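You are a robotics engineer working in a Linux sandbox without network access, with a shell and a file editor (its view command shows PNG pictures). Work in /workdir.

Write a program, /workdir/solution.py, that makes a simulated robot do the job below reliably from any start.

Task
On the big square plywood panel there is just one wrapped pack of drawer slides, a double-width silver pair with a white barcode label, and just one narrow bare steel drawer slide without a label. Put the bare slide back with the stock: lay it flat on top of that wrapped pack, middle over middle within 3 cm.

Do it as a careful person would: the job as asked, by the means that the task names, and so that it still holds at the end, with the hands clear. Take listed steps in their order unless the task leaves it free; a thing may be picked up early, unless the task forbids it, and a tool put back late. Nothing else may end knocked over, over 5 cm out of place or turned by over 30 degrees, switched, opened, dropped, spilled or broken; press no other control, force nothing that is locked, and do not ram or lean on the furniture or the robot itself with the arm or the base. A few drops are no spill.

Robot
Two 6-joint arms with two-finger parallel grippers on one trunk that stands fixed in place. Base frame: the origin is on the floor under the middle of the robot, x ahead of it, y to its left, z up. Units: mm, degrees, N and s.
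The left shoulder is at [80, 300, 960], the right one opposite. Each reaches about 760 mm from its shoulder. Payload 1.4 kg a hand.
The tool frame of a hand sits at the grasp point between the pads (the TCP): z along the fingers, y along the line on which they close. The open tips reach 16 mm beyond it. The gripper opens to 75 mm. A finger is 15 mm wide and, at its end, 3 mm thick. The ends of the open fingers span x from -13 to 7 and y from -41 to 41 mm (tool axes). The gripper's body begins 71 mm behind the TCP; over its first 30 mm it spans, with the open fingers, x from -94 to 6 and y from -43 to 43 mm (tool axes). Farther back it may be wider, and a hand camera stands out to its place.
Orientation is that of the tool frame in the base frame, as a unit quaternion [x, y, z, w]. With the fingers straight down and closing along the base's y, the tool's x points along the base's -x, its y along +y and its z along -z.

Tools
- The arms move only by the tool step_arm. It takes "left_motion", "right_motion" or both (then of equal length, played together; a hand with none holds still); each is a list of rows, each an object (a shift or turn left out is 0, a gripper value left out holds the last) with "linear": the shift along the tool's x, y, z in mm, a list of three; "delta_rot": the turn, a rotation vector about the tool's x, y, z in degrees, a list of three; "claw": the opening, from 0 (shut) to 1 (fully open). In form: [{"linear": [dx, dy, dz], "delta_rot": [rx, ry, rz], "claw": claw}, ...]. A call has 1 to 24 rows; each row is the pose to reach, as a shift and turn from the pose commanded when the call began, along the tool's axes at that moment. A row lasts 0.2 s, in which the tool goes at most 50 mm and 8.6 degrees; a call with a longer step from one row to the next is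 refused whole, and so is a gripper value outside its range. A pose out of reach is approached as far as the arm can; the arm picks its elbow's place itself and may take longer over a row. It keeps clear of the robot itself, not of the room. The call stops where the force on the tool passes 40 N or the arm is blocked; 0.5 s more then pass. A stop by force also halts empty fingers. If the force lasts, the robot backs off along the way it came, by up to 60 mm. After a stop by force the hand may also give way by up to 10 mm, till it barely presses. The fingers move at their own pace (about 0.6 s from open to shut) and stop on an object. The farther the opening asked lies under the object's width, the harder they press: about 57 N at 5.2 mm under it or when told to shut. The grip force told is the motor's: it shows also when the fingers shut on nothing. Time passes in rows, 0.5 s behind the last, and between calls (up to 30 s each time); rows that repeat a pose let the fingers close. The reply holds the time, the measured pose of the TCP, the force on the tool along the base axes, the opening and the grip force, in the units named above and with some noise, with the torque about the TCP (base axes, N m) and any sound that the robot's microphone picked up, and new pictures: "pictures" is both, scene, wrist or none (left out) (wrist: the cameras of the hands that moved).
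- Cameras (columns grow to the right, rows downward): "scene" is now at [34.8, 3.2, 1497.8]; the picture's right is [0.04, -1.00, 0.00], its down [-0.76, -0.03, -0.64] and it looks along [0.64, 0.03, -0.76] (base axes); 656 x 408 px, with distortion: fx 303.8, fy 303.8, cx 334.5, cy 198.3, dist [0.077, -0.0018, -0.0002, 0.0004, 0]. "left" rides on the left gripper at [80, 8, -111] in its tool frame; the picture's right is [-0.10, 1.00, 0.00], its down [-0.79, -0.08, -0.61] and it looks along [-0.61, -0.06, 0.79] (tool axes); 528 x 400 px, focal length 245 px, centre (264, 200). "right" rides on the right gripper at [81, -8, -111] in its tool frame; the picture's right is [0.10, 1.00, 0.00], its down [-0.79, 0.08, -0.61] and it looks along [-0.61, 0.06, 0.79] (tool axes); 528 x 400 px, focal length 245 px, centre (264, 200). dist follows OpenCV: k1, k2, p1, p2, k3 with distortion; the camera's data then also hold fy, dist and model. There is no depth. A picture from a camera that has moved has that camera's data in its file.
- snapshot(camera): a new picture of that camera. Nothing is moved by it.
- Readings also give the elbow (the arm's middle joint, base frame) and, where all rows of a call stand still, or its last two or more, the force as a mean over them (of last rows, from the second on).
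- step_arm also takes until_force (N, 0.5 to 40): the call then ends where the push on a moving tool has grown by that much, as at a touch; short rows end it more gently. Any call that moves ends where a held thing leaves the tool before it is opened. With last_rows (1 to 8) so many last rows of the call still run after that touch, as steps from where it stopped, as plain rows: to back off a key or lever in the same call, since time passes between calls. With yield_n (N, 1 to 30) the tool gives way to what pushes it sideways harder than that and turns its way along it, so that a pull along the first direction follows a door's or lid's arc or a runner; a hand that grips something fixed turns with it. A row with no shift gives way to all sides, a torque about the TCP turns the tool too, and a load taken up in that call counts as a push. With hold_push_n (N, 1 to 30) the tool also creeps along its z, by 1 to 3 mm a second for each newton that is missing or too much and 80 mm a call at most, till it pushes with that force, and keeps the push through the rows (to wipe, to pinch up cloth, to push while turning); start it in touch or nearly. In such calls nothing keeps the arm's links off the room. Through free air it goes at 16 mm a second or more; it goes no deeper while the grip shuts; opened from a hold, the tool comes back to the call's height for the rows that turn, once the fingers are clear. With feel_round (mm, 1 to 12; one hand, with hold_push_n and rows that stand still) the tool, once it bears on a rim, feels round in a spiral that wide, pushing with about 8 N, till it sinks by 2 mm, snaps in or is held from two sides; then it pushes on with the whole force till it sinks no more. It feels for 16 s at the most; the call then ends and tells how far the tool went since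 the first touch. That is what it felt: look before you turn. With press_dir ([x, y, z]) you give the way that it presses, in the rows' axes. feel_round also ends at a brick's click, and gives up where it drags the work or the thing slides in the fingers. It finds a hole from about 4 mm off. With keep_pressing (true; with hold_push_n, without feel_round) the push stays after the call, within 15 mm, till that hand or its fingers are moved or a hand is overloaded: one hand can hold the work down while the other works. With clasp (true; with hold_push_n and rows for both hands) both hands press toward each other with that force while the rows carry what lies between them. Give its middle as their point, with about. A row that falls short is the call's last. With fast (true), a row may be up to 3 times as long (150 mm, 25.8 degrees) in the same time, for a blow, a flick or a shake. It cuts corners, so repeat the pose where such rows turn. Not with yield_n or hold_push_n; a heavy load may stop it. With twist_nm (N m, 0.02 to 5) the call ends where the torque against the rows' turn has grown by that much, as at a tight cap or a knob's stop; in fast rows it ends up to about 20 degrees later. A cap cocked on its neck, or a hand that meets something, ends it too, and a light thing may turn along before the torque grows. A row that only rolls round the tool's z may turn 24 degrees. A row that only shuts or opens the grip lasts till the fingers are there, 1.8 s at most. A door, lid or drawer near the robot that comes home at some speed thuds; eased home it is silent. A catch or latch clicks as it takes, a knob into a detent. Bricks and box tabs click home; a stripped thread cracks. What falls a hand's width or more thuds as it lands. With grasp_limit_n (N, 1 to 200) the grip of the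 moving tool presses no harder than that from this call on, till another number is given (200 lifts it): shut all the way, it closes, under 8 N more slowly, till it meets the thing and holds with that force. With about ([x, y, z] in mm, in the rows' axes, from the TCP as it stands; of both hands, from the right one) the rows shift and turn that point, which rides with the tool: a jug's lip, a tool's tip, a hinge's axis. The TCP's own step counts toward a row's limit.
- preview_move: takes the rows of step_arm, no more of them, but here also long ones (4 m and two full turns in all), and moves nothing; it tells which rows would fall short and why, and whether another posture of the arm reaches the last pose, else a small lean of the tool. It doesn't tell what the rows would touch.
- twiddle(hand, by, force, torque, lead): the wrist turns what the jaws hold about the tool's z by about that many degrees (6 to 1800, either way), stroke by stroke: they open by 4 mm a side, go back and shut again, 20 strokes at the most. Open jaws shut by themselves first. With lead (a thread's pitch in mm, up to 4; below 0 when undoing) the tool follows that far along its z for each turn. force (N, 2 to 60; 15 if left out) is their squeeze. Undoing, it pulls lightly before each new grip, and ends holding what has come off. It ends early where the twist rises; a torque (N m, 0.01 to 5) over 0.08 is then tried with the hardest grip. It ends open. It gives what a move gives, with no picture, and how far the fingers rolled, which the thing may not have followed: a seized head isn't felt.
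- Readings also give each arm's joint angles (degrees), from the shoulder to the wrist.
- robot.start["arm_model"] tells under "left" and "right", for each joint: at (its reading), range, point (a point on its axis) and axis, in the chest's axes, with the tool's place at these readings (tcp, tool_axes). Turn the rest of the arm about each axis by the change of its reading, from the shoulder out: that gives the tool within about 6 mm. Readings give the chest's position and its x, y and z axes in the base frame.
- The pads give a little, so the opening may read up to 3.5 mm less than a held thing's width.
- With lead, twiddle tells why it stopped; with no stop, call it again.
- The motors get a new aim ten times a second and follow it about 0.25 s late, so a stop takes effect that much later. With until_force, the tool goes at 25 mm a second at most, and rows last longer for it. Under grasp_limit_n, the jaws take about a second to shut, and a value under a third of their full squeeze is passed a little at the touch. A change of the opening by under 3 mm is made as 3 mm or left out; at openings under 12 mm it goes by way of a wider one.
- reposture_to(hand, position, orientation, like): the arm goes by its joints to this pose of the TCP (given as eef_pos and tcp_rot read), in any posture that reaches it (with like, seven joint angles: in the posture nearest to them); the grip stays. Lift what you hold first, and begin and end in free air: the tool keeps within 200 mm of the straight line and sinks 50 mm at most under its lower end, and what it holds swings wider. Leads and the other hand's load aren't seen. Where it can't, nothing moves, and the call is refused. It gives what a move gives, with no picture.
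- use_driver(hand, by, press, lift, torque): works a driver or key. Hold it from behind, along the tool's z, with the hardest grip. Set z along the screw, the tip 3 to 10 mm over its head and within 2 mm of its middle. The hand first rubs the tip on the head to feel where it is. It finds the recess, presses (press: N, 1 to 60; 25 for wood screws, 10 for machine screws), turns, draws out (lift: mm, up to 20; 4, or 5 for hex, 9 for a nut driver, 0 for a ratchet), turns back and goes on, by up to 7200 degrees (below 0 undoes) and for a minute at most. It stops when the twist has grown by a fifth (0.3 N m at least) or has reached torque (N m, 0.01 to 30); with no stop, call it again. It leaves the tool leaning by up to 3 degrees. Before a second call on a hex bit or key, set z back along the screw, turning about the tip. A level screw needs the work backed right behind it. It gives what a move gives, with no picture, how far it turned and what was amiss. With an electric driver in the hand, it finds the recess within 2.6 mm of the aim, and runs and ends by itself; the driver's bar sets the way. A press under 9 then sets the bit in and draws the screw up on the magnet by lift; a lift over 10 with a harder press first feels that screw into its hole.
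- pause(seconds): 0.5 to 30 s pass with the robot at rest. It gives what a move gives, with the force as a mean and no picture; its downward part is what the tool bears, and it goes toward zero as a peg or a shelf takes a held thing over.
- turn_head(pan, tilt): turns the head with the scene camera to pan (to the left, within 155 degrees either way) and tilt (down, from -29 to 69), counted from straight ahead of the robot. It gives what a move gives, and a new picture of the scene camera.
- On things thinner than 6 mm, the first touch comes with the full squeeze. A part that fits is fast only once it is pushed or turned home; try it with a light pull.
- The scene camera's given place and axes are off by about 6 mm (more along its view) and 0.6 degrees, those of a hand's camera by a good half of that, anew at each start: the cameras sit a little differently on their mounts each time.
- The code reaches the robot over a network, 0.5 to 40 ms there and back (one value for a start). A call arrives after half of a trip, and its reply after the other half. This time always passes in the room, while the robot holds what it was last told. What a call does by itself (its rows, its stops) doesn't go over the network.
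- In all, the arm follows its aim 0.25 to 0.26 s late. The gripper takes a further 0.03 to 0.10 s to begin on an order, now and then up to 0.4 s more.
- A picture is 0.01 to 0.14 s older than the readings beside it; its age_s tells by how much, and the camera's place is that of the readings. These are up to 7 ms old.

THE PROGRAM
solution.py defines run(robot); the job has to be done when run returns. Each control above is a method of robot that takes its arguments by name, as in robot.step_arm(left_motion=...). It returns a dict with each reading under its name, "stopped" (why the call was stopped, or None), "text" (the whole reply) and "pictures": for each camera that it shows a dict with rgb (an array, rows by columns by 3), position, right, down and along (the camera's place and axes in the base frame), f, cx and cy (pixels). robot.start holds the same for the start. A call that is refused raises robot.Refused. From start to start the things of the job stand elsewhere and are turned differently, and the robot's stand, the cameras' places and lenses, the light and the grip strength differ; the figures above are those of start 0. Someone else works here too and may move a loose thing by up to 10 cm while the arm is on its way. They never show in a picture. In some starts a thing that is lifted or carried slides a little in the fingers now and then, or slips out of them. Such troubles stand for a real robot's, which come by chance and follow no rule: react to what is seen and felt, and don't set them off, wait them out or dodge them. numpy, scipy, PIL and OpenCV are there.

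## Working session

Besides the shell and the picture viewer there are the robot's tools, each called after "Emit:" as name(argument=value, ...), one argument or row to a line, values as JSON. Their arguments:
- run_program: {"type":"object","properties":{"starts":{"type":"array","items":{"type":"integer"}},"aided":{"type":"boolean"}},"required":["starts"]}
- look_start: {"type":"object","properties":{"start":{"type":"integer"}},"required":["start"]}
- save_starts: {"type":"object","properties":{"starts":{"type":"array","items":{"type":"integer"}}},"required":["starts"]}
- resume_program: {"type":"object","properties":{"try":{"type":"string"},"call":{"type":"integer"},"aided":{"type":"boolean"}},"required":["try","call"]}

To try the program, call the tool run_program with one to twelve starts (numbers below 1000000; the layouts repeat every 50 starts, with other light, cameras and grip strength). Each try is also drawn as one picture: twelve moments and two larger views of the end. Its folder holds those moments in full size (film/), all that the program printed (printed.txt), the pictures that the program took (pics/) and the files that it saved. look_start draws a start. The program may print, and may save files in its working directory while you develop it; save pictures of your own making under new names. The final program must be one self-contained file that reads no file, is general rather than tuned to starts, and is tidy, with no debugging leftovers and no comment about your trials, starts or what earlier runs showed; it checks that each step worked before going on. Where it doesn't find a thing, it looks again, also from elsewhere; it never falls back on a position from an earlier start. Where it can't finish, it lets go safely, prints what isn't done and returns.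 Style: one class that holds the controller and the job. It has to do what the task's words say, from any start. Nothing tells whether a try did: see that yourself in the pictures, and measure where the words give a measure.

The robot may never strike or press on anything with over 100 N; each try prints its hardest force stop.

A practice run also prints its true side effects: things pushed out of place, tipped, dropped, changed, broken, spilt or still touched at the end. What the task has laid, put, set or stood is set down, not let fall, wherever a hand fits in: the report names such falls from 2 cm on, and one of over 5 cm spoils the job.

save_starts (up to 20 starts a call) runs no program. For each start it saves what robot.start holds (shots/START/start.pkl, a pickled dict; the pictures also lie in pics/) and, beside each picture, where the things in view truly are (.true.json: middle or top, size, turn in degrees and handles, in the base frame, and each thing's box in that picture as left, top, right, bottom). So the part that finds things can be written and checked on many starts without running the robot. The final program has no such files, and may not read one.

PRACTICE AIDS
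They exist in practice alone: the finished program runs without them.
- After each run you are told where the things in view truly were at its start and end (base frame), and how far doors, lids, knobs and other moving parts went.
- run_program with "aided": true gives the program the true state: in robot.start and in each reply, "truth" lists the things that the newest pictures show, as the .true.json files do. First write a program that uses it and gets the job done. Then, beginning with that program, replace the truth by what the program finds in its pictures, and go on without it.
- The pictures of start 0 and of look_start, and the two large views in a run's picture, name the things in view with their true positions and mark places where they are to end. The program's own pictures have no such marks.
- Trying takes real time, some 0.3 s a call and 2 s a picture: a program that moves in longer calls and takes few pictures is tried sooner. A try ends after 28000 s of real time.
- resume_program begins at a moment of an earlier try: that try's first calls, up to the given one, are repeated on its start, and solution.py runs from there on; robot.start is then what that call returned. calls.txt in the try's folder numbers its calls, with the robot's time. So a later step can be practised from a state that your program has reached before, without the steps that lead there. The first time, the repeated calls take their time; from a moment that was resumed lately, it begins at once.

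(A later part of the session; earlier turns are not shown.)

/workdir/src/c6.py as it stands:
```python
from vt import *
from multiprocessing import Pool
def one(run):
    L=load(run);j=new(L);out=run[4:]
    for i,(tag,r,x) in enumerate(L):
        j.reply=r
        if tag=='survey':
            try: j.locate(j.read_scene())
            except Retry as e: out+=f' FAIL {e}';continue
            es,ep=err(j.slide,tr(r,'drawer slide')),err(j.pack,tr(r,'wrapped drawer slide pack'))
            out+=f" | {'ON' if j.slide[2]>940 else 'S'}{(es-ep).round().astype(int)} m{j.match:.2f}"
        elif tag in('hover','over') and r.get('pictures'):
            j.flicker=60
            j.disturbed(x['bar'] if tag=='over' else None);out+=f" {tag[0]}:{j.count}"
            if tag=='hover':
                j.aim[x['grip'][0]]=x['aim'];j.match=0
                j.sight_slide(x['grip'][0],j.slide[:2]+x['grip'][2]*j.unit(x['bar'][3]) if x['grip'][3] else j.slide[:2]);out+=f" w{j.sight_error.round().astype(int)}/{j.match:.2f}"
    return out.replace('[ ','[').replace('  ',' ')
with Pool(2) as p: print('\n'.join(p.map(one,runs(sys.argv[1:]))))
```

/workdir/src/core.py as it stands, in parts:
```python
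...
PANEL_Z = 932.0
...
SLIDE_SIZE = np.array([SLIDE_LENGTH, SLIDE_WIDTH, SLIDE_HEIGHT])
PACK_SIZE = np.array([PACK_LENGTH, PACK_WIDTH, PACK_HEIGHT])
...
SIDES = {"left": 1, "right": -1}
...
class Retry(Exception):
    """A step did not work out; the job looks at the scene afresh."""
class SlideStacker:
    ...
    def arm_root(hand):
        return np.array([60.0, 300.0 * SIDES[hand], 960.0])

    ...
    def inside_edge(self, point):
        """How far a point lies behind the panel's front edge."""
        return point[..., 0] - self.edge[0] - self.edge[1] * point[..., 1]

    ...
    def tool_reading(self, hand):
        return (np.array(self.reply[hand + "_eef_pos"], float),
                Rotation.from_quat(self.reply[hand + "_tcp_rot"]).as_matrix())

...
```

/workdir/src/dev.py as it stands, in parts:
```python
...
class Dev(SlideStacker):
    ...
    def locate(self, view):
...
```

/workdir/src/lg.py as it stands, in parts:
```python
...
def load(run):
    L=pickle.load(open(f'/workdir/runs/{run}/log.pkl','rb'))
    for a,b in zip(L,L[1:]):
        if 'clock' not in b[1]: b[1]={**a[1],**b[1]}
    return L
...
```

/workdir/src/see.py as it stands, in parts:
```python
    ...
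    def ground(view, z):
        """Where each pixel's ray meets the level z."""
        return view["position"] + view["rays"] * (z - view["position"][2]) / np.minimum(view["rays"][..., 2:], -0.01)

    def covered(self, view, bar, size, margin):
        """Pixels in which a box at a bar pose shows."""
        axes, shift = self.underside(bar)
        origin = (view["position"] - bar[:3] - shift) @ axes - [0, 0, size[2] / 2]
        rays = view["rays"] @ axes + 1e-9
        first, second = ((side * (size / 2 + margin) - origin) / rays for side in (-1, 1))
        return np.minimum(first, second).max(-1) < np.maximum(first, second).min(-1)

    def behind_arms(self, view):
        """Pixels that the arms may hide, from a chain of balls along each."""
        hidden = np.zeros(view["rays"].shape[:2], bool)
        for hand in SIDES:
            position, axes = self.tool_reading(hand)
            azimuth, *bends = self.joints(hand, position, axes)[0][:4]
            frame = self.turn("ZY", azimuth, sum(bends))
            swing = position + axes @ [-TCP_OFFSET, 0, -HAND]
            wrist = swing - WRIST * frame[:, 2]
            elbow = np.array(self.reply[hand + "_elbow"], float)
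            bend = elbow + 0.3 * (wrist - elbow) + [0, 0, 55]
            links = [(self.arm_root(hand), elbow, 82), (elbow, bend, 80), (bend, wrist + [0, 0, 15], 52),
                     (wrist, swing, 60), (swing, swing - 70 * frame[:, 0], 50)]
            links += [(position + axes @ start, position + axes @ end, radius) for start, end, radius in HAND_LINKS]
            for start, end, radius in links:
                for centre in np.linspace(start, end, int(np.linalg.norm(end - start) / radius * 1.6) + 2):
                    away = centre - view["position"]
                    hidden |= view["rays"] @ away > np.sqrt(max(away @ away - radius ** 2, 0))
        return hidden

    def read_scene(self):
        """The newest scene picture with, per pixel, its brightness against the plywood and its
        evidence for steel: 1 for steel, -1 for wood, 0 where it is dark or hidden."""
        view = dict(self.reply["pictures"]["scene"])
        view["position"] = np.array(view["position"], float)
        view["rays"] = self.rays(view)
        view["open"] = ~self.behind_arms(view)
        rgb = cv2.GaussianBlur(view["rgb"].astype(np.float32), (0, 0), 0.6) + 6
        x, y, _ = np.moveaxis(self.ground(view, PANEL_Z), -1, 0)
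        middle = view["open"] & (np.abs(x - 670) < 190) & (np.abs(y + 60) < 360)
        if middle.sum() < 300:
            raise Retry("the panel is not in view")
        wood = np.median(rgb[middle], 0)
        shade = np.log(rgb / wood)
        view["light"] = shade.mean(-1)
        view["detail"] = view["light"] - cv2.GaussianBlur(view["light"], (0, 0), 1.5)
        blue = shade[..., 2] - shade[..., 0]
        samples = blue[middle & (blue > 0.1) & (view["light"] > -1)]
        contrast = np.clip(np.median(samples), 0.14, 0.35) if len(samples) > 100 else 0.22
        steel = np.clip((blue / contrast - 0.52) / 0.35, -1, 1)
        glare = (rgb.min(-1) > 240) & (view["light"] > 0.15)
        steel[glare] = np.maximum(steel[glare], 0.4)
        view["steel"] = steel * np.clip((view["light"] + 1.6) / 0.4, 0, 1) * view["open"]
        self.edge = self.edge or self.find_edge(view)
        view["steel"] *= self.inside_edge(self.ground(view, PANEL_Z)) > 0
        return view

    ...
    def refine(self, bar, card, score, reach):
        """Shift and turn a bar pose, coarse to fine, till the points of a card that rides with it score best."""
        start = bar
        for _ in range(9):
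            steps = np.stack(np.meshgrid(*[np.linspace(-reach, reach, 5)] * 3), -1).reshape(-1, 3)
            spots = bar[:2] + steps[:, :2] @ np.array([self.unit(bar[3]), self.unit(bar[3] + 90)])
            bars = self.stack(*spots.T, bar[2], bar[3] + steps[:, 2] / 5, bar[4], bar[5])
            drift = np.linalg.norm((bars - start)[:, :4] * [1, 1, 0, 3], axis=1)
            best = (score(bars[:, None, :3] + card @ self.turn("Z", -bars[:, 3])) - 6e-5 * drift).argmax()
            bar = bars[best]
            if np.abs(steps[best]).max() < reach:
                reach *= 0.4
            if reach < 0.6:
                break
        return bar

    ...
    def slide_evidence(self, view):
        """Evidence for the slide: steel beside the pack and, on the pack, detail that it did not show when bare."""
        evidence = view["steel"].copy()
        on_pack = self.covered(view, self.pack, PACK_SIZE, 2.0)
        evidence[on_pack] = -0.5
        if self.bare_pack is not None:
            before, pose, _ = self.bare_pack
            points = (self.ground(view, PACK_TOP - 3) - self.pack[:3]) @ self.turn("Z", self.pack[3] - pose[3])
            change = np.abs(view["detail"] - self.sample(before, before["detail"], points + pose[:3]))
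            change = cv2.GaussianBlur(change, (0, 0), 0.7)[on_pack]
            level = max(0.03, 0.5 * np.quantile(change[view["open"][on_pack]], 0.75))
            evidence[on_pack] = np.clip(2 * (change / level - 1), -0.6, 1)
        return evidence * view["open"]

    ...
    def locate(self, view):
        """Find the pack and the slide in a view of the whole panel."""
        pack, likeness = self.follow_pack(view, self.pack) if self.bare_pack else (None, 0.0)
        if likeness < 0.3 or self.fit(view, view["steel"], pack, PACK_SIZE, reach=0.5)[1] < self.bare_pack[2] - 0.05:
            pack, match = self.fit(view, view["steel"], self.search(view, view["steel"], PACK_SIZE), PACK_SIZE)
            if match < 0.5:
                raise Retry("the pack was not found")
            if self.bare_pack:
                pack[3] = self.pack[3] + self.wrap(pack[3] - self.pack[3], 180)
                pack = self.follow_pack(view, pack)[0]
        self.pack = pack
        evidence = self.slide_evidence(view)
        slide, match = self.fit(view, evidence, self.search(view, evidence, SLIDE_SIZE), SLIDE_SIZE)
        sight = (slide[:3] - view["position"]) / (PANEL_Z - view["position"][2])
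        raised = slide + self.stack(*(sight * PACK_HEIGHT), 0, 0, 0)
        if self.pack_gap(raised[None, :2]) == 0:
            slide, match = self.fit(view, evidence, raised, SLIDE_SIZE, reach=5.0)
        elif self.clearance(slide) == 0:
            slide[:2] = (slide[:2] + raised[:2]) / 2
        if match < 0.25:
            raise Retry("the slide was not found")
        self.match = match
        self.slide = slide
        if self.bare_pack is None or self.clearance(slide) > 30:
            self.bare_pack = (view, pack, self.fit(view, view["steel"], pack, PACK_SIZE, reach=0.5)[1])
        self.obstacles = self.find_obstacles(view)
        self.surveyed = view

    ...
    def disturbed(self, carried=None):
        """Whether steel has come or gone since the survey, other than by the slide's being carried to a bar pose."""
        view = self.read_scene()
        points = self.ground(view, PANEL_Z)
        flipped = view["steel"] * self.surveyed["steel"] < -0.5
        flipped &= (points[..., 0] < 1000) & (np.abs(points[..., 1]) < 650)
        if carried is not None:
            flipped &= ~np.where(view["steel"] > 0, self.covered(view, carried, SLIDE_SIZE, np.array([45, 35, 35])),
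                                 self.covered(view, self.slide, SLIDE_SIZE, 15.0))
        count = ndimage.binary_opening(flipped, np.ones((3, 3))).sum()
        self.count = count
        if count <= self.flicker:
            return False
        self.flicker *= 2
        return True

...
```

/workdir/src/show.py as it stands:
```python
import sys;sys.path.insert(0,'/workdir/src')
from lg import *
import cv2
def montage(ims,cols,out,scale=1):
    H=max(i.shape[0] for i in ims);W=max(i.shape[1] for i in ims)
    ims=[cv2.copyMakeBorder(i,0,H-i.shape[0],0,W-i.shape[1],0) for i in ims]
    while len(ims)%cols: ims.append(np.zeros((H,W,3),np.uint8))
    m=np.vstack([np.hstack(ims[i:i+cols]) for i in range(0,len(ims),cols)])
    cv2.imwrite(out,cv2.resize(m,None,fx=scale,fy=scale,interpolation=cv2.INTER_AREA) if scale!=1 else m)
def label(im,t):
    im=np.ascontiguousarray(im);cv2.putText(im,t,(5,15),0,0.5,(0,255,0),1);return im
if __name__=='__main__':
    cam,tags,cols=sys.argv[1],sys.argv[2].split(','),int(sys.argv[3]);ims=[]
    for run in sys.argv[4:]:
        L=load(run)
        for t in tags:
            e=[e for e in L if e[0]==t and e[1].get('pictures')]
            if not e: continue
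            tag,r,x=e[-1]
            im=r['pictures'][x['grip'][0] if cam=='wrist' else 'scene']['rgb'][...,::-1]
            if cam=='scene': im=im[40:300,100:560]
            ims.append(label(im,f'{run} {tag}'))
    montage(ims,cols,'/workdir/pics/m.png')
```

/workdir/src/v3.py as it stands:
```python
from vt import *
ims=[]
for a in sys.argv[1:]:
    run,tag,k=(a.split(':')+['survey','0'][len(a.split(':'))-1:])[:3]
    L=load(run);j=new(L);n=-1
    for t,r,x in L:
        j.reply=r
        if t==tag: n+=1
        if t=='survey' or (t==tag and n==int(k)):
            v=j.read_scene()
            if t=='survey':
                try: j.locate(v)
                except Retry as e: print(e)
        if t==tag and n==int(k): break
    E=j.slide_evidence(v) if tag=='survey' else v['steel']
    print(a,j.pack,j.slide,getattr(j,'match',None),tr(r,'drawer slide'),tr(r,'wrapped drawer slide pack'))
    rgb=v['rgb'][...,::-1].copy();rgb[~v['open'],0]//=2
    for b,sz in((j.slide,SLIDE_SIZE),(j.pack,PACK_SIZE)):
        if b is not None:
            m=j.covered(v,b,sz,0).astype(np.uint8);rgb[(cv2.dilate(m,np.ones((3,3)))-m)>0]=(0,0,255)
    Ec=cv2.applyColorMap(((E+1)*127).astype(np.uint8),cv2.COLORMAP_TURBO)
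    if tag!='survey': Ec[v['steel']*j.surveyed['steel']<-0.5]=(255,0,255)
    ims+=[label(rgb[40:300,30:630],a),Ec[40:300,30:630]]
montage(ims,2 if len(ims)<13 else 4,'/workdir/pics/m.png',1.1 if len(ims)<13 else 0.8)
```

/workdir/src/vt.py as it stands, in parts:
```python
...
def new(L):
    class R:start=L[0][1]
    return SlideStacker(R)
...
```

View /workdir/pics/m.png

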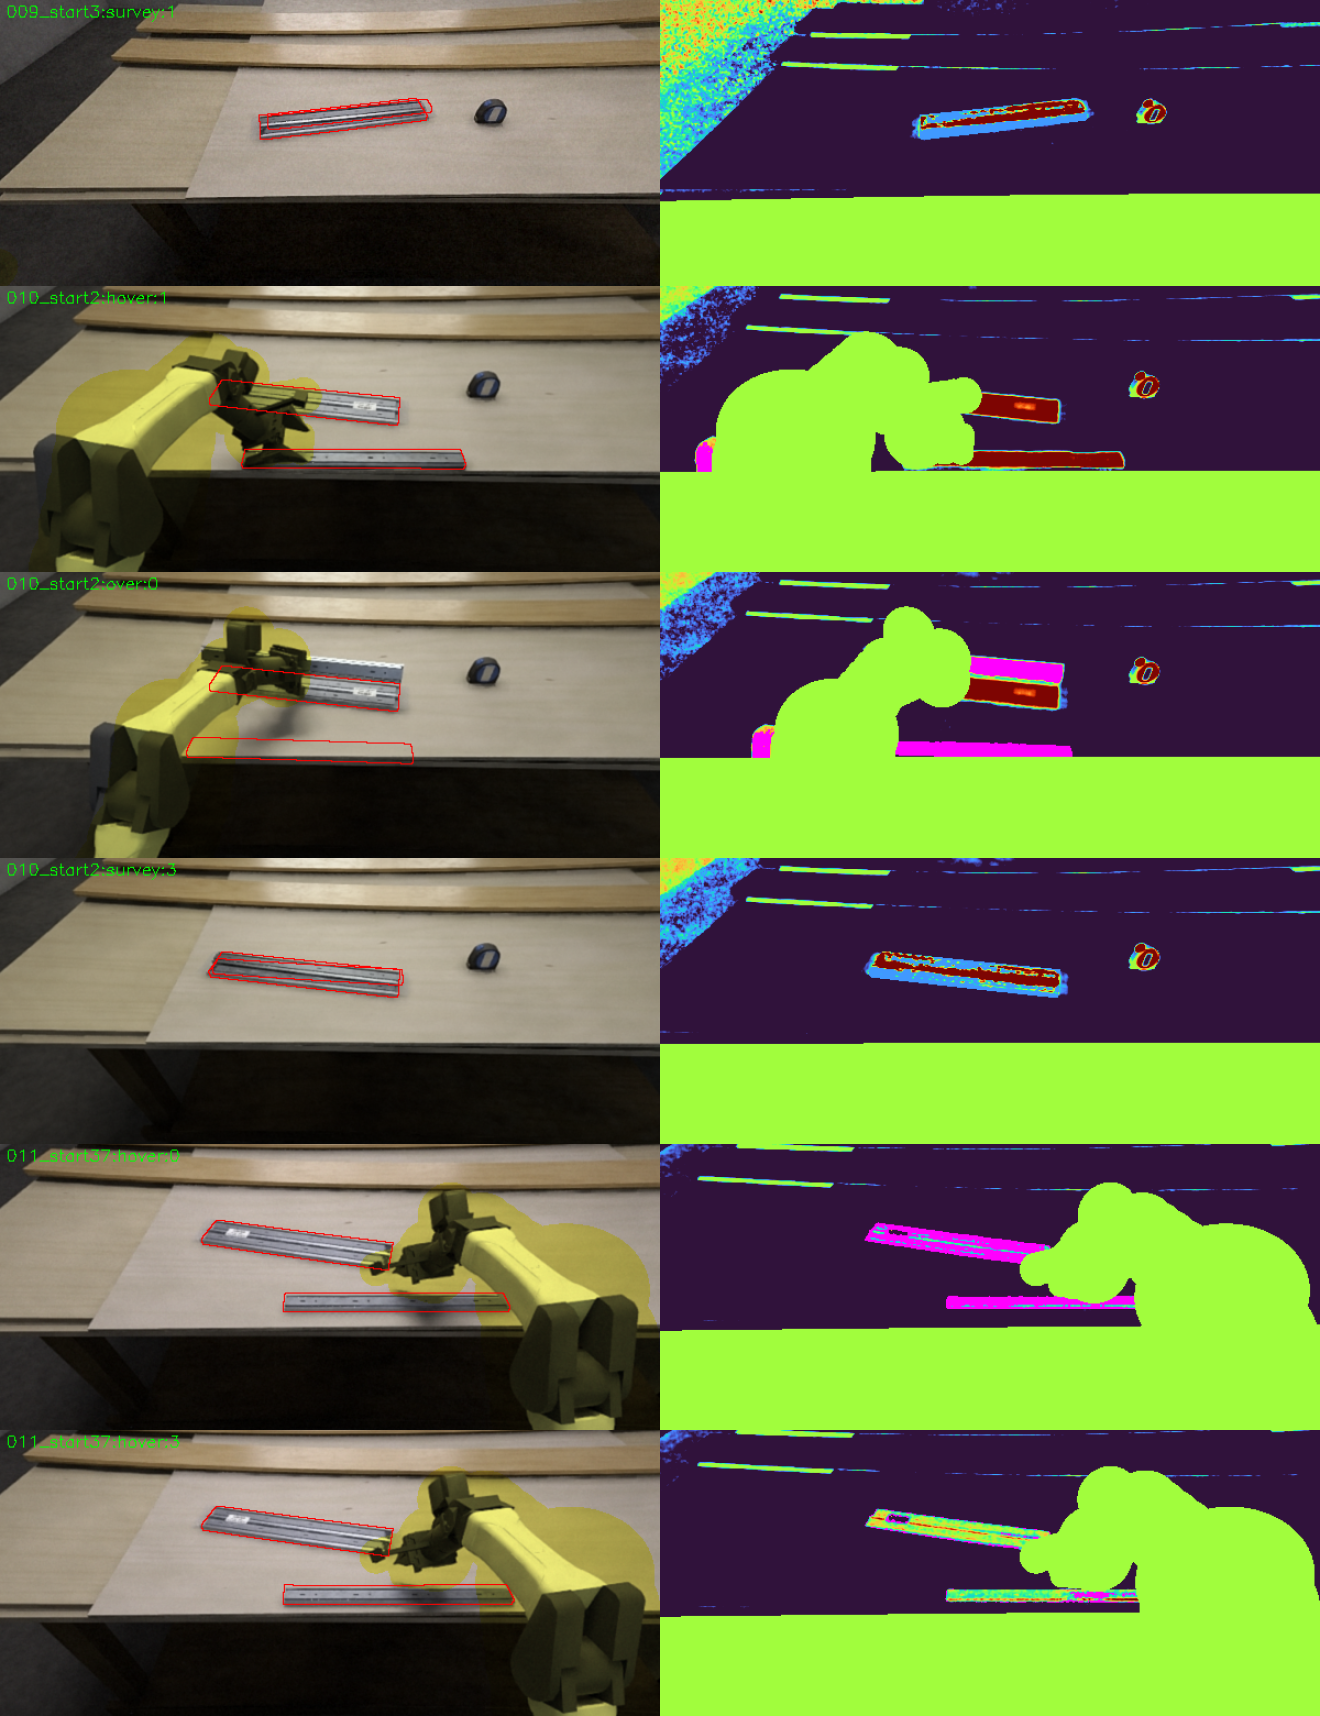

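```bash
cd /workdir/src; cat > c7.py <<'EOF'
from vt import *
for run in sys.argv[1:]:
  L=load(run);j=new(L)
  for t,r,x in L:
    j.reply=r
    if t in('survey','hover'):
        v=j.read_scene()
        rgb = cv2.GaussianBlur(v["rgb"].astype(np.float32), (0, 0), 0.6) + 6
        X, y, _ = np.moveaxis(j.ground(v, PANEL_Z), -1, 0)
        middle = v["open"] & (np.abs(X - 670) < 190) & (np.abs(y + 60) < 360)
        wood=np.median(rgb[middle],0);sh=np.log(rgb/wood);blue=sh[...,2]-sh[...,0]
        s=blue[middle&(blue>0.1)&(v['light']>-1)]
        if t=='survey': j.locate(v)
        m=j.covered(v,j.pack,PACK_SIZE,-3)&v['open']
        w=middle&(j.inside_edge(j.ground(v,PANEL_Z))>10)&(v['steel']<0)
        print(run,t,wood,middle.sum(),len(s),'contrast %.2f pack %.2f wood %.2f'%(np.median(s),np.median(blue[m]),np.median(blue[w])))
EOF
python c7.py 011_start37 010_start2
```

```text
011_start37 survey [175.9 167.1 161.7] 26818 4785 contrast 0.15 pack 0.16 wood -0.03
011_start37 hover [157.4 155.5 158.7] 18627 37 contrast 0.10 pack 0.06 wood -0.11
011_start37 survey [174.2 166.6 162.2] 26815 4681 contrast 0.14 pack 0.14 wood -0.04
011_start37 hover [159.3 157.6 160.6] 18293 25 contrast 0.10 pack 0.06 wood -0.11
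011_start37 survey [174.2 167.1 162.1] 26818 4744 contrast 0.14 pack 0.14 wood -0.04
011_start37 hover [160.1 157.  160.5] 18203 71 contrast 0.10 pack 0.07 wood -0.11
011_start37 survey [174.4 167.1 162.2] 26815 4752 contrast 0.14 pack 0.14 wood -0.04
011_start37 hover [159.9 157.4 160.1] 18424 179 contrast 0.11 pack 0.07 wood -0.11
010_start2 survey [174.3 168.6 153.6] 24331 5648 contrast 0.15 pack 0.15 wood -0.03
010_start2 hover [170.1 168.6 155. ] 20656 4740 contrast 0.12 pack 0.12 wood -0.06
010_start2 survey [173.  167.3 152.6] 24329 5613 contrast 0.15 pack 0.15 wood -0.03
010_start2 hover [172.3 166.3 150.9] 18041 3335 contrast 0.16 pack 0.16 wood -0.02
010_start2 survey [176.4 170.1 154.5] 24328 5484 contrast 0.16 pack 0.16 wood -0.02
010_start2 hover [176.8 170.2 154.6] 18062 3320 contrast 0.16 pack 0.16 wood -0.02
010_start2 survey [180.3 172.3 154.6] 24333 3097 contrast 0.18 pack 0.18 wood -0.00
```

```bash
cd /workdir/src; python - <<'EOF'
s=open('see.py').read()
a=s.index('        rgb = cv2.GaussianBlur(view["rgb"]');b=s.index('        glare = ')
s=s[:a]+'''        rgb = cv2.GaussianBlur(view["rgb"].astype(np.float32), (0, 0), 0.6) + 6
        light, blue = np.log(rgb).mean(-1), np.log(rgb[..., 2] / rgb[..., 0])
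        x, y, _ = np.moveaxis(self.ground(view, PANEL_Z), -1, 0)
        middle = view["open"] & (np.abs(x - 690) < 160) & (np.abs(y + 60) < 360)
        if middle.sum() < 300:
            raise Retry("the panel is not in view")
        blue -= np.quantile(blue[middle], 0.4)
        view["light"] = light - np.median(light[middle & (blue < 0.02)])
        view["detail"] = light - cv2.GaussianBlur(light, (0, 0), 1.5)
        samples = blue[middle & (blue > 0.1) & (view["light"] > -1)]
        contrast = np.clip(np.median(samples), 0.14, 0.35) if len(samples) > 100 else 0.2
        steel = np.clip((blue / contrast - 0.52) / 0.35, -1, 1)
'''+s[b:]
s=s.replace('''links = [(self.arm_root(hand), elbow, 82), (elbow, bend, 80), (bend, wrist + [0, 0, 15], 52),
''','''links = [(self.arm_root(hand), elbow, 70), (elbow, bend, 72), (bend, wrist + [0, 0, 15], 52),
                     (bend - 28 * frame[:, 1], bend + 28 * frame[:, 1], 62),
                     (elbow - 28 * frame[:, 1], elbow + 28 * frame[:, 1], 66),
''')
s=s.replace("raised, SLIDE_SIZE, reach=5.0)","raised, SLIDE_SIZE)")
s=s.replace("for _ in range(9):","for _ in range(12):")
open('see.py','w').write(s)
EOF
time python c6.py 009 010 011 013;  python v3.py 009_start3:survey:1 010_start2:hover:1 010_start2:over:0 010_start2:survey:3 011_start37:hover:0 011_start34:survey:1
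```

```text
start1 | S[-3 0 0] m0.82 h:0 w[-8 0]/0.79 o:21 | ON[1 -7 0] m0.61
start3 | S[-2 -2 0] m0.51 h:0 w[-7 0]/0.85 o:9 | ON[-3 -2 1] m0.58
start12 | S[1 4 0] m0.58 h:15 w[-7 0]/0.90 | S[2 3 0] m0.56 h:0 w[-3 0]/0.96 o:0 | ON[-23 15  0] m0.35
start16 | S[4 9 0] m0.51 h:0 w[-7 0]/0.88 | S[5 8 0] m0.56 h:0 w[-3 0]/0.85 | S[5 9 1] m0.54 h:0 w[-7 0]/0.88 o:0 | ON[0 0 -1] m0.82
start17 | S[3 3 0] m0.53
start2 | S[-5 4 0] m0.78 h:0 w[-5 0]/0.89 | S[-3 4 1] m0.73 h:280 w[-4 0]/0.92 | S[-5 6 1] m0.70 h:49 w[-1 0]/0.97 o:368 | ON[-4 1 0] m0.53
start25 | S[3 4 0] m0.74 h:0 w[16 0]/0.96 | S[-1 5 0] m0.68 h:0 w[12 0]/0.90 | ON[-2 3 0] m0.75
start37 | S[-3 6 -1] m0.55
start0 | S[-6 0 0] m0.64 h:0 w[0 0]/0.96 | ON[2 -3 -1] m0.69
start17 | S[3 3 0] m0.54 h:0 w[12 0]/0.82 | S[3 4 0] m0.57 h:0 w[4 0]/0.94 | S[5 3 1] m0.59 h:0 w[5 0]/0.77 | S[5 0 -1] m0.95 h:0 w[5 0]/0.00
start25 | S[5 2 -1] m0.76 h:0 w[13 0]/0.99 | S[2 3 0] m0.71 h:0 w[10 0]/0.86 | ON[-6 2 1] m0.56
start30 | S[2 1 -1] m0.66 h:0 w[-5 0]/0.96 | S[4 2 -1] m0.66 h:0 w[-3 0]/0.63 o:0 | ON[-3 2 -1] m0.59
start34 | S[-8 -5 0] m0.85 h:0 w[-5 0]/0.91 o:0 | ON[-6 5 0] m0.64
start37 | S[-2 4 0] m0.59 h:0 w[-12  0]/0.98 | S[-2 5 -1] m0.56 h:0 w[-11  0]/1.05 | S[-2 5 -1] m0.58 h:0 w[-12  0]/0.99 | S[-2 4 -1] m0.58 h:0 w[-12  0]/1.04
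start4 | S[-4 3 -1] m0.71 h:0 w[6 0]/0.97 o:0 | ON[-3 -2 0] m0.66
start5 | S[1 -6 0] m0.76 h:0 w[-7 0]/0.73 | S[0 -6 0] m0.80 h:0 w[-1 0]/0.93 o:20 | ON[-2 -4 0] m0.79
start10 | S[0 3 0] m0.75 h:0 w[0 0]/0.95 o:0 | ON[0 4 0] m0.64
start11 | S[4 6 0] m0.70 h:0 w[9 0]/0.76 | S[5 8 -1] m0.71 h:0 w[9 0]/0.80 o:0 | ON[-2 -1 -1] m0.66
start13 | S[-1 -3 0] m0.80 h:0 w[-5 0]/0.95 o:443 | ON[2 -9 0] m0.75
start14 | S[6 2 0] m0.56 h:0 w[4 0]/0.79 o:0 | ON[2 2 -1] m0.70
start15 | S[3 4 0] m0.82 h:0 w[1 0]/0.85 o:0 | ON[2 -3 -1] m0.61
start18 | S[3 0 0] m0.72 h:0 w[11 0]/0.82 | S[-4 1 0] m0.81 h:0 w[11 0]/0.00 | S[2 3 0] m0.75 h:0 w[11 0]/0.00 | S[7 1 0] m0.91 h:0 w[11 0]/0.00
start19 | S[4 4 0] m0.75 h:0 w[-11  0]/0.85 o:0 | ON[-3 5 0] m0.65
start20 | S[3 -1 0] m0.75 h:0 w[3 0]/0.89 o:0 | ON[0 0 0] m0.67
start6 | S[0 -3 -1] m0.78 h:0 w[-13  0]/0.97 o:0 | ON[2 0 0] m0.81
start7 | S[-2 2 -1] m0.70 h:0 w[3 0]/0.69 | S[-1 3 -1] m0.72 h:0 w[2 0]/0.70 | S[-1 3 -1] m0.71 h:0 w[3 0]/0.73 o:0 | ON[-3 -3 -1] m0.59
start8 | S[-1 3 -1] m0.83 h:0 w[-20  0]/0.80 o:0 | ON[-3 2 0] m0.61
start9 | S[5 4 1] m0.72 h:0 w[-7 0]/1.04 o:0 | ON[2 4 1] m0.76
009_start3:survey:1 [778.1 -24.2 932.  100.3   0.    0. ] [774.4 -25.2 947.   99.4   0.    0. ] 0.5750832605089675 [762. -20.  98.] [763. -21. -80.]
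010_start2:hover:1 [760.8  81.2 932.   80.2   0.    0. ] [548.9 -41.4 932.   89.8   0.    0. ] 0.729450347371297 [547. -41.  90.] [756.  86. -99.]
010_start2:over:0 [760.8  81.2 932.   80.2   0.    0. ] [532.5  78.3 932.   88.2   0.    0. ] 0.7000030855954045 [734.  89.  81.] [756.  86. -99.]
010_start2:survey:3 [760.9  81.6 932.   80.1   0.    0. ] [760.4  80.8 947.   79.1   0.    0. ] 0.5264401633620277 [760.  84.  80.] [756.  86. -99.]
011_start37:hover:0 [818.9 104.6 932.   77.6   0.    0. ] [ 594.  -133.   932.    90.3    0.     0. ] 0.5865954779914081 [ 586. -141.   90.] [809. 101.  77.]
011_start34:survey:1 [527.2 205.2 932.    2.2   0.    0. ] [522.  210.8 947.    3.2   0.    0. ] 0.6405033879628094 [516. 199.   3.] [515. 198.   2.]
real	1m2.036s
user	1m41.252s
sys	0m7.739s
```

View /workdir/pics/m.png

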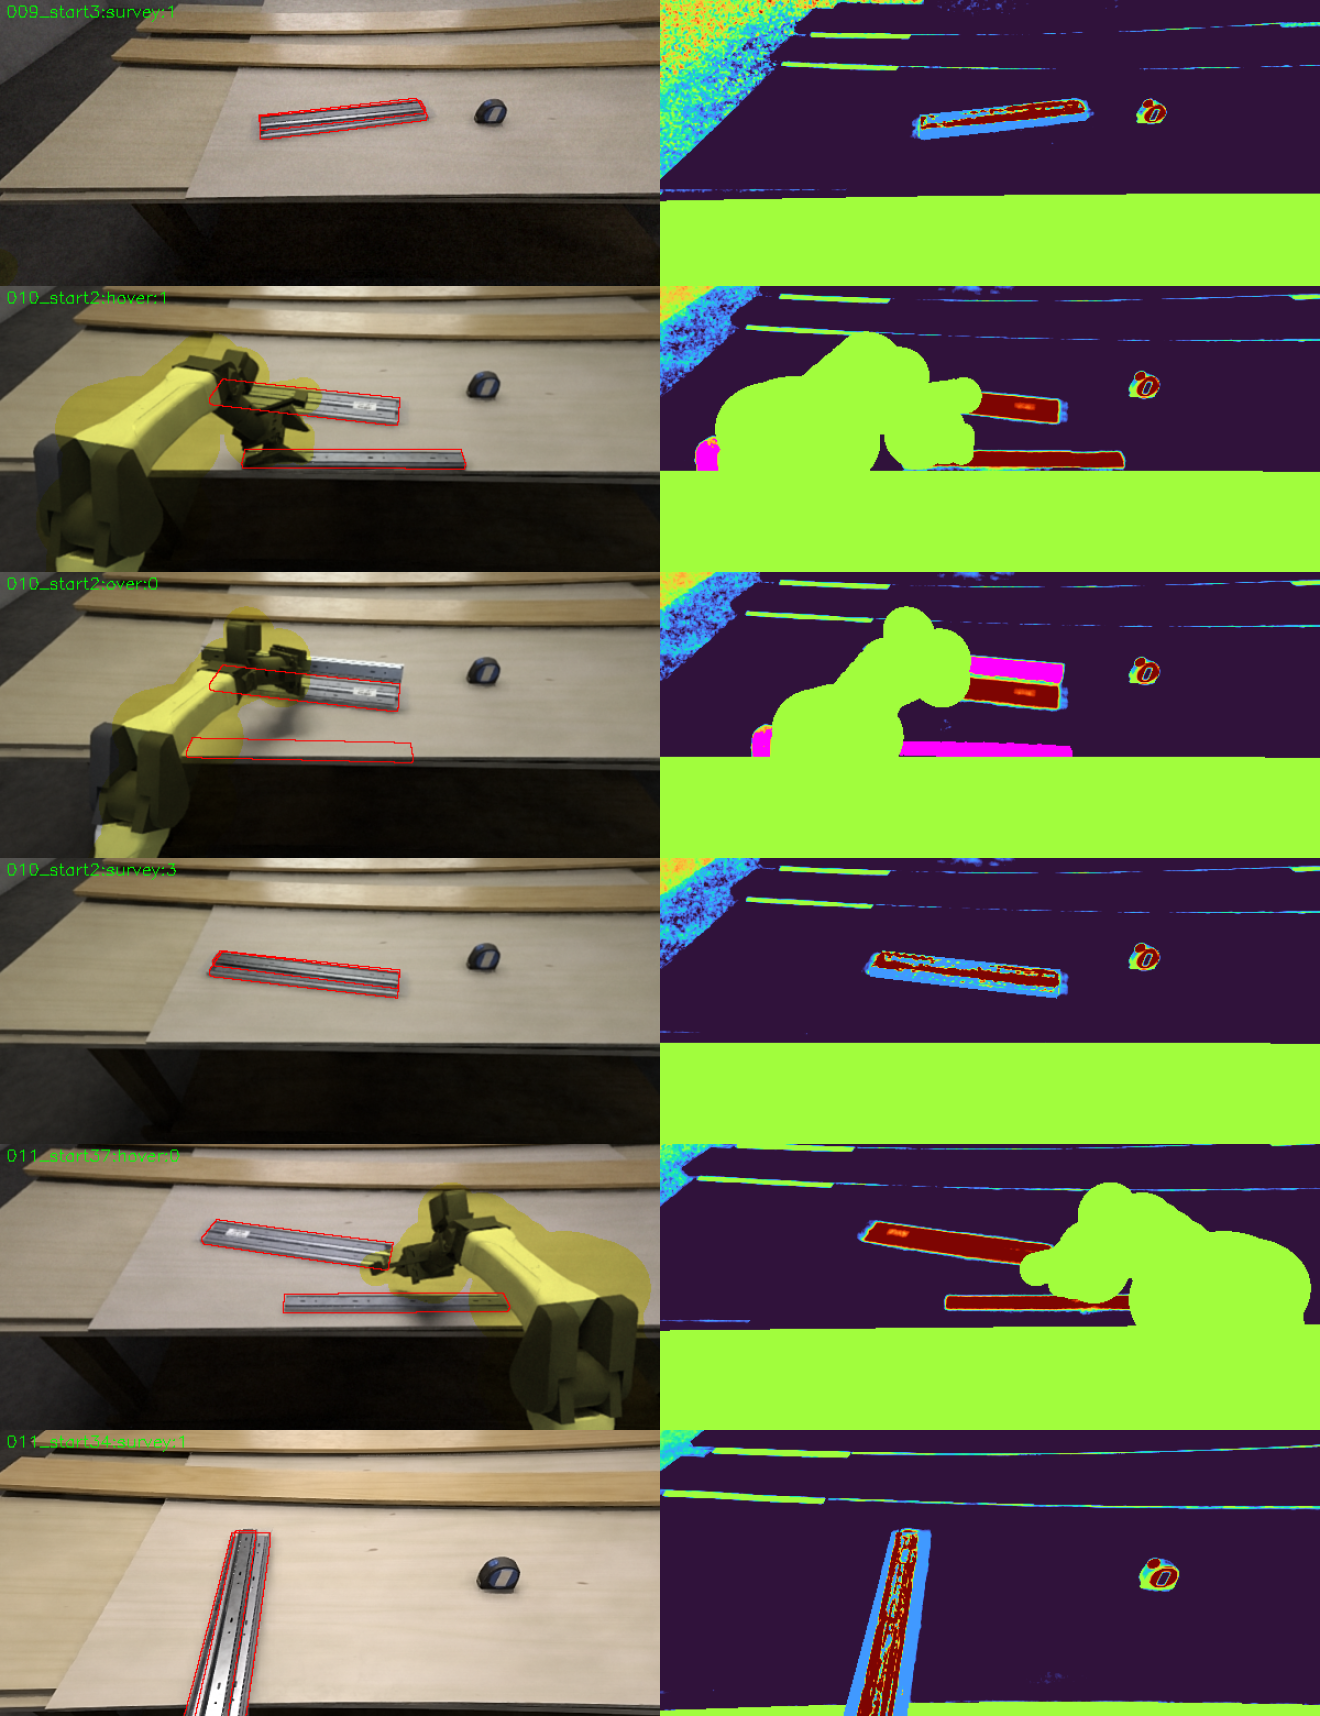

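```bash
cd /workdir/src; python - <<'EOF'
s=open('see.py').read()
s=s.replace('''                     (bend - 28 * frame[:, 1], bend + 28 * frame[:, 1], 62),
                     (elbow - 28 * frame[:, 1], elbow + 28 * frame[:, 1], 66),
''','''                     (elbow + frame[:, 1] * 25 + [0, 0, 45], elbow - frame[:, 1] * 25 + [0, 0, 45], 62),
''')
open('see.py','w').write(s)
EOF
python v3.py 010_start12:survey:2 013_start13:over:0 010_start2:hover:1 009_start1:over:0
```

```text
010_start12:survey:2 [772.  141.5 932.   55.7   0.    0. ] [756.3 148.6 947.   55.    0.    0. ] 0.3505284761229876 [777. 128.  55.] [ 770.  136. -124.]
013_start13:over:0 [576.9  81.1 932.  103.3   0.    0. ] [ 369.4 -211.8  932.    90.     0.     0. ] 0.8022494088676617 [546.  83. 101.] [572.  84. 103.]
010_start2:hover:1 [760.8  81.2 932.   80.2   0.    0. ] [548.9 -41.4 932.   89.8   0.    0. ] 0.729450347371297 [547. -41.  90.] [756.  86. -99.]
009_start1:over:0 [617.   30.1 932.   85.6   0.    0. ] [ 466.  -186.4  932.    89.9    0.     0. ] 0.8214874303455433 [598.  20.  86.] [600.  26.  86.]
```

View /workdir/pics/m.png

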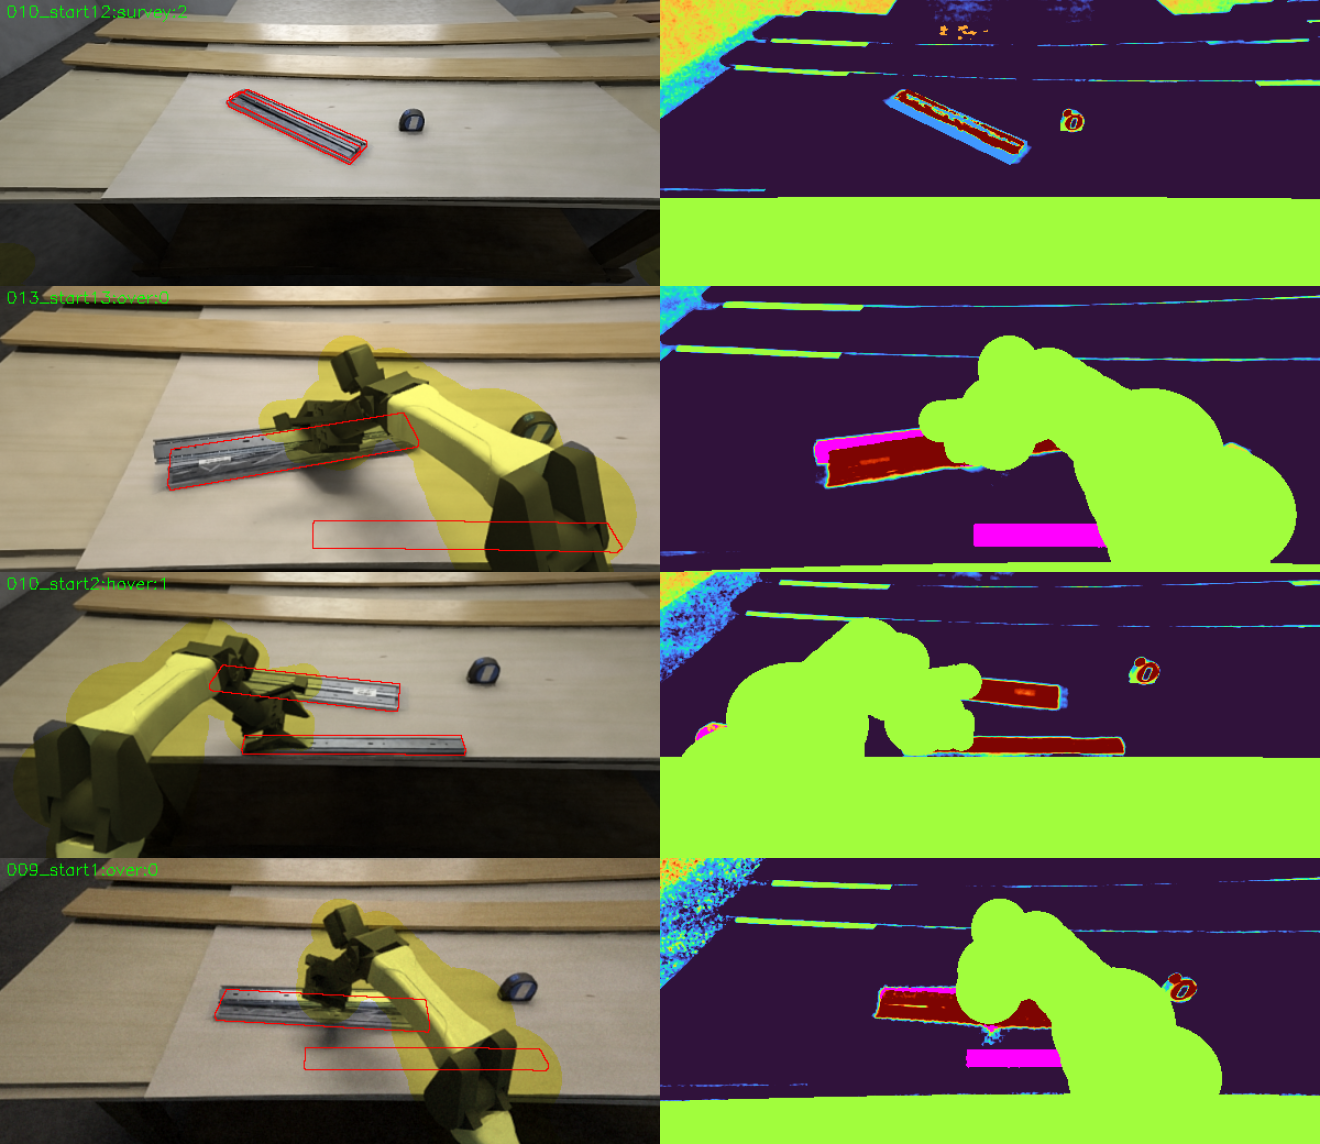

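```bash
cd /workdir/src; python - <<'EOF'
s=open('see.py').read()
s=s.replace("(elbow + frame[:, 1] * 25 + [0, 0, 45], elbow - frame[:, 1] * 25 + [0, 0, 45], 62)","(elbow + frame @ [0, 25, 0] + [0, 0, 60], elbow - frame @ [0, 25, 0] + [0, 0, 60], 62)")
s=s.replace("change = cv2.GaussianBlur(change, (0, 0), 0.7)[on_pack]","change = ndimage.grey_closing(cv2.GaussianBlur(change, (0, 0), 0.7), 7)[on_pack]")
s=s.replace("raised, SLIDE_SIZE)","raised, SLIDE_SIZE, reach=20.0)")
s=s.replace('''        if carried is not None:
            flipped &=''','''        for hand in SIDES:
            position, axes = self.tool_reading(hand)
            flipped &= np.linalg.norm((points - position + 50 * axes[:, 2])[..., :2], axis=-1) > 130
        if carried is not None:
            flipped &=''')
open('see.py','w').write(s)
EOF
time python c6.py 009 010 011 012 013 | grep -o 'start[0-9]*\|[oh]:[1-9][0-9]*\|ON.*' | tr '\n' ' '
```

```text
start1 ON[1 0 0] m0.90 start3 ON[-1 -4 2] m0.70 start12 ON[-3 3 0] m0.86 start16 ON[1 4 -1] m0.88 start17 start2 o:118 ON[-5 -1 0] m0.71 start25 ON[-1 1 0] m0.89 start37 start0 ON[-1 2 0] m0.86 start17 start25 ON[-6 4 1] m0.62 start30 ON[-3 1 0] m0.69 start34 ON[-13  0  0] m0.92 start37 start4 ON[-3 -3 0] m0.93 start5 ON[-2 -4 0] m0.89 start0 ON[0 -1 -1] m0.84 start3 ON[-2 1 -1] m0.74 start10 ON[0 0 0] m0.82 start11 ON[-2 3 -1] m0.89 start13 ON[-1 -3 -1] m0.91 start14 ON[1 -4 0] m0.88 start15 ON[-2 -1 0] m0.95 start18 start19 ON[-2 3 0] m0.87 start20 ON[0 -1 0] m0.87 start6 ON[0 -2 0] m0.89 start7 ON[-3 -1 -1] m0.79 start8 ON[-2 2 0] m0.85 start9 ON[-1 1 0] m0.91 
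real	1m3.148s
user	1m48.932s
sys	0m8.837s
```

```bash
cd /workdir/src; sed -i 's/self.covered(view, carried, SLIDE_SIZE, np.array(\[45, 35, 35\]))/self.covered(view, carried, SLIDE_SIZE, 45.0)/' see.py; cat core.py see.py job.py dev.py > ../solution.py
```

```text
(no output)
```

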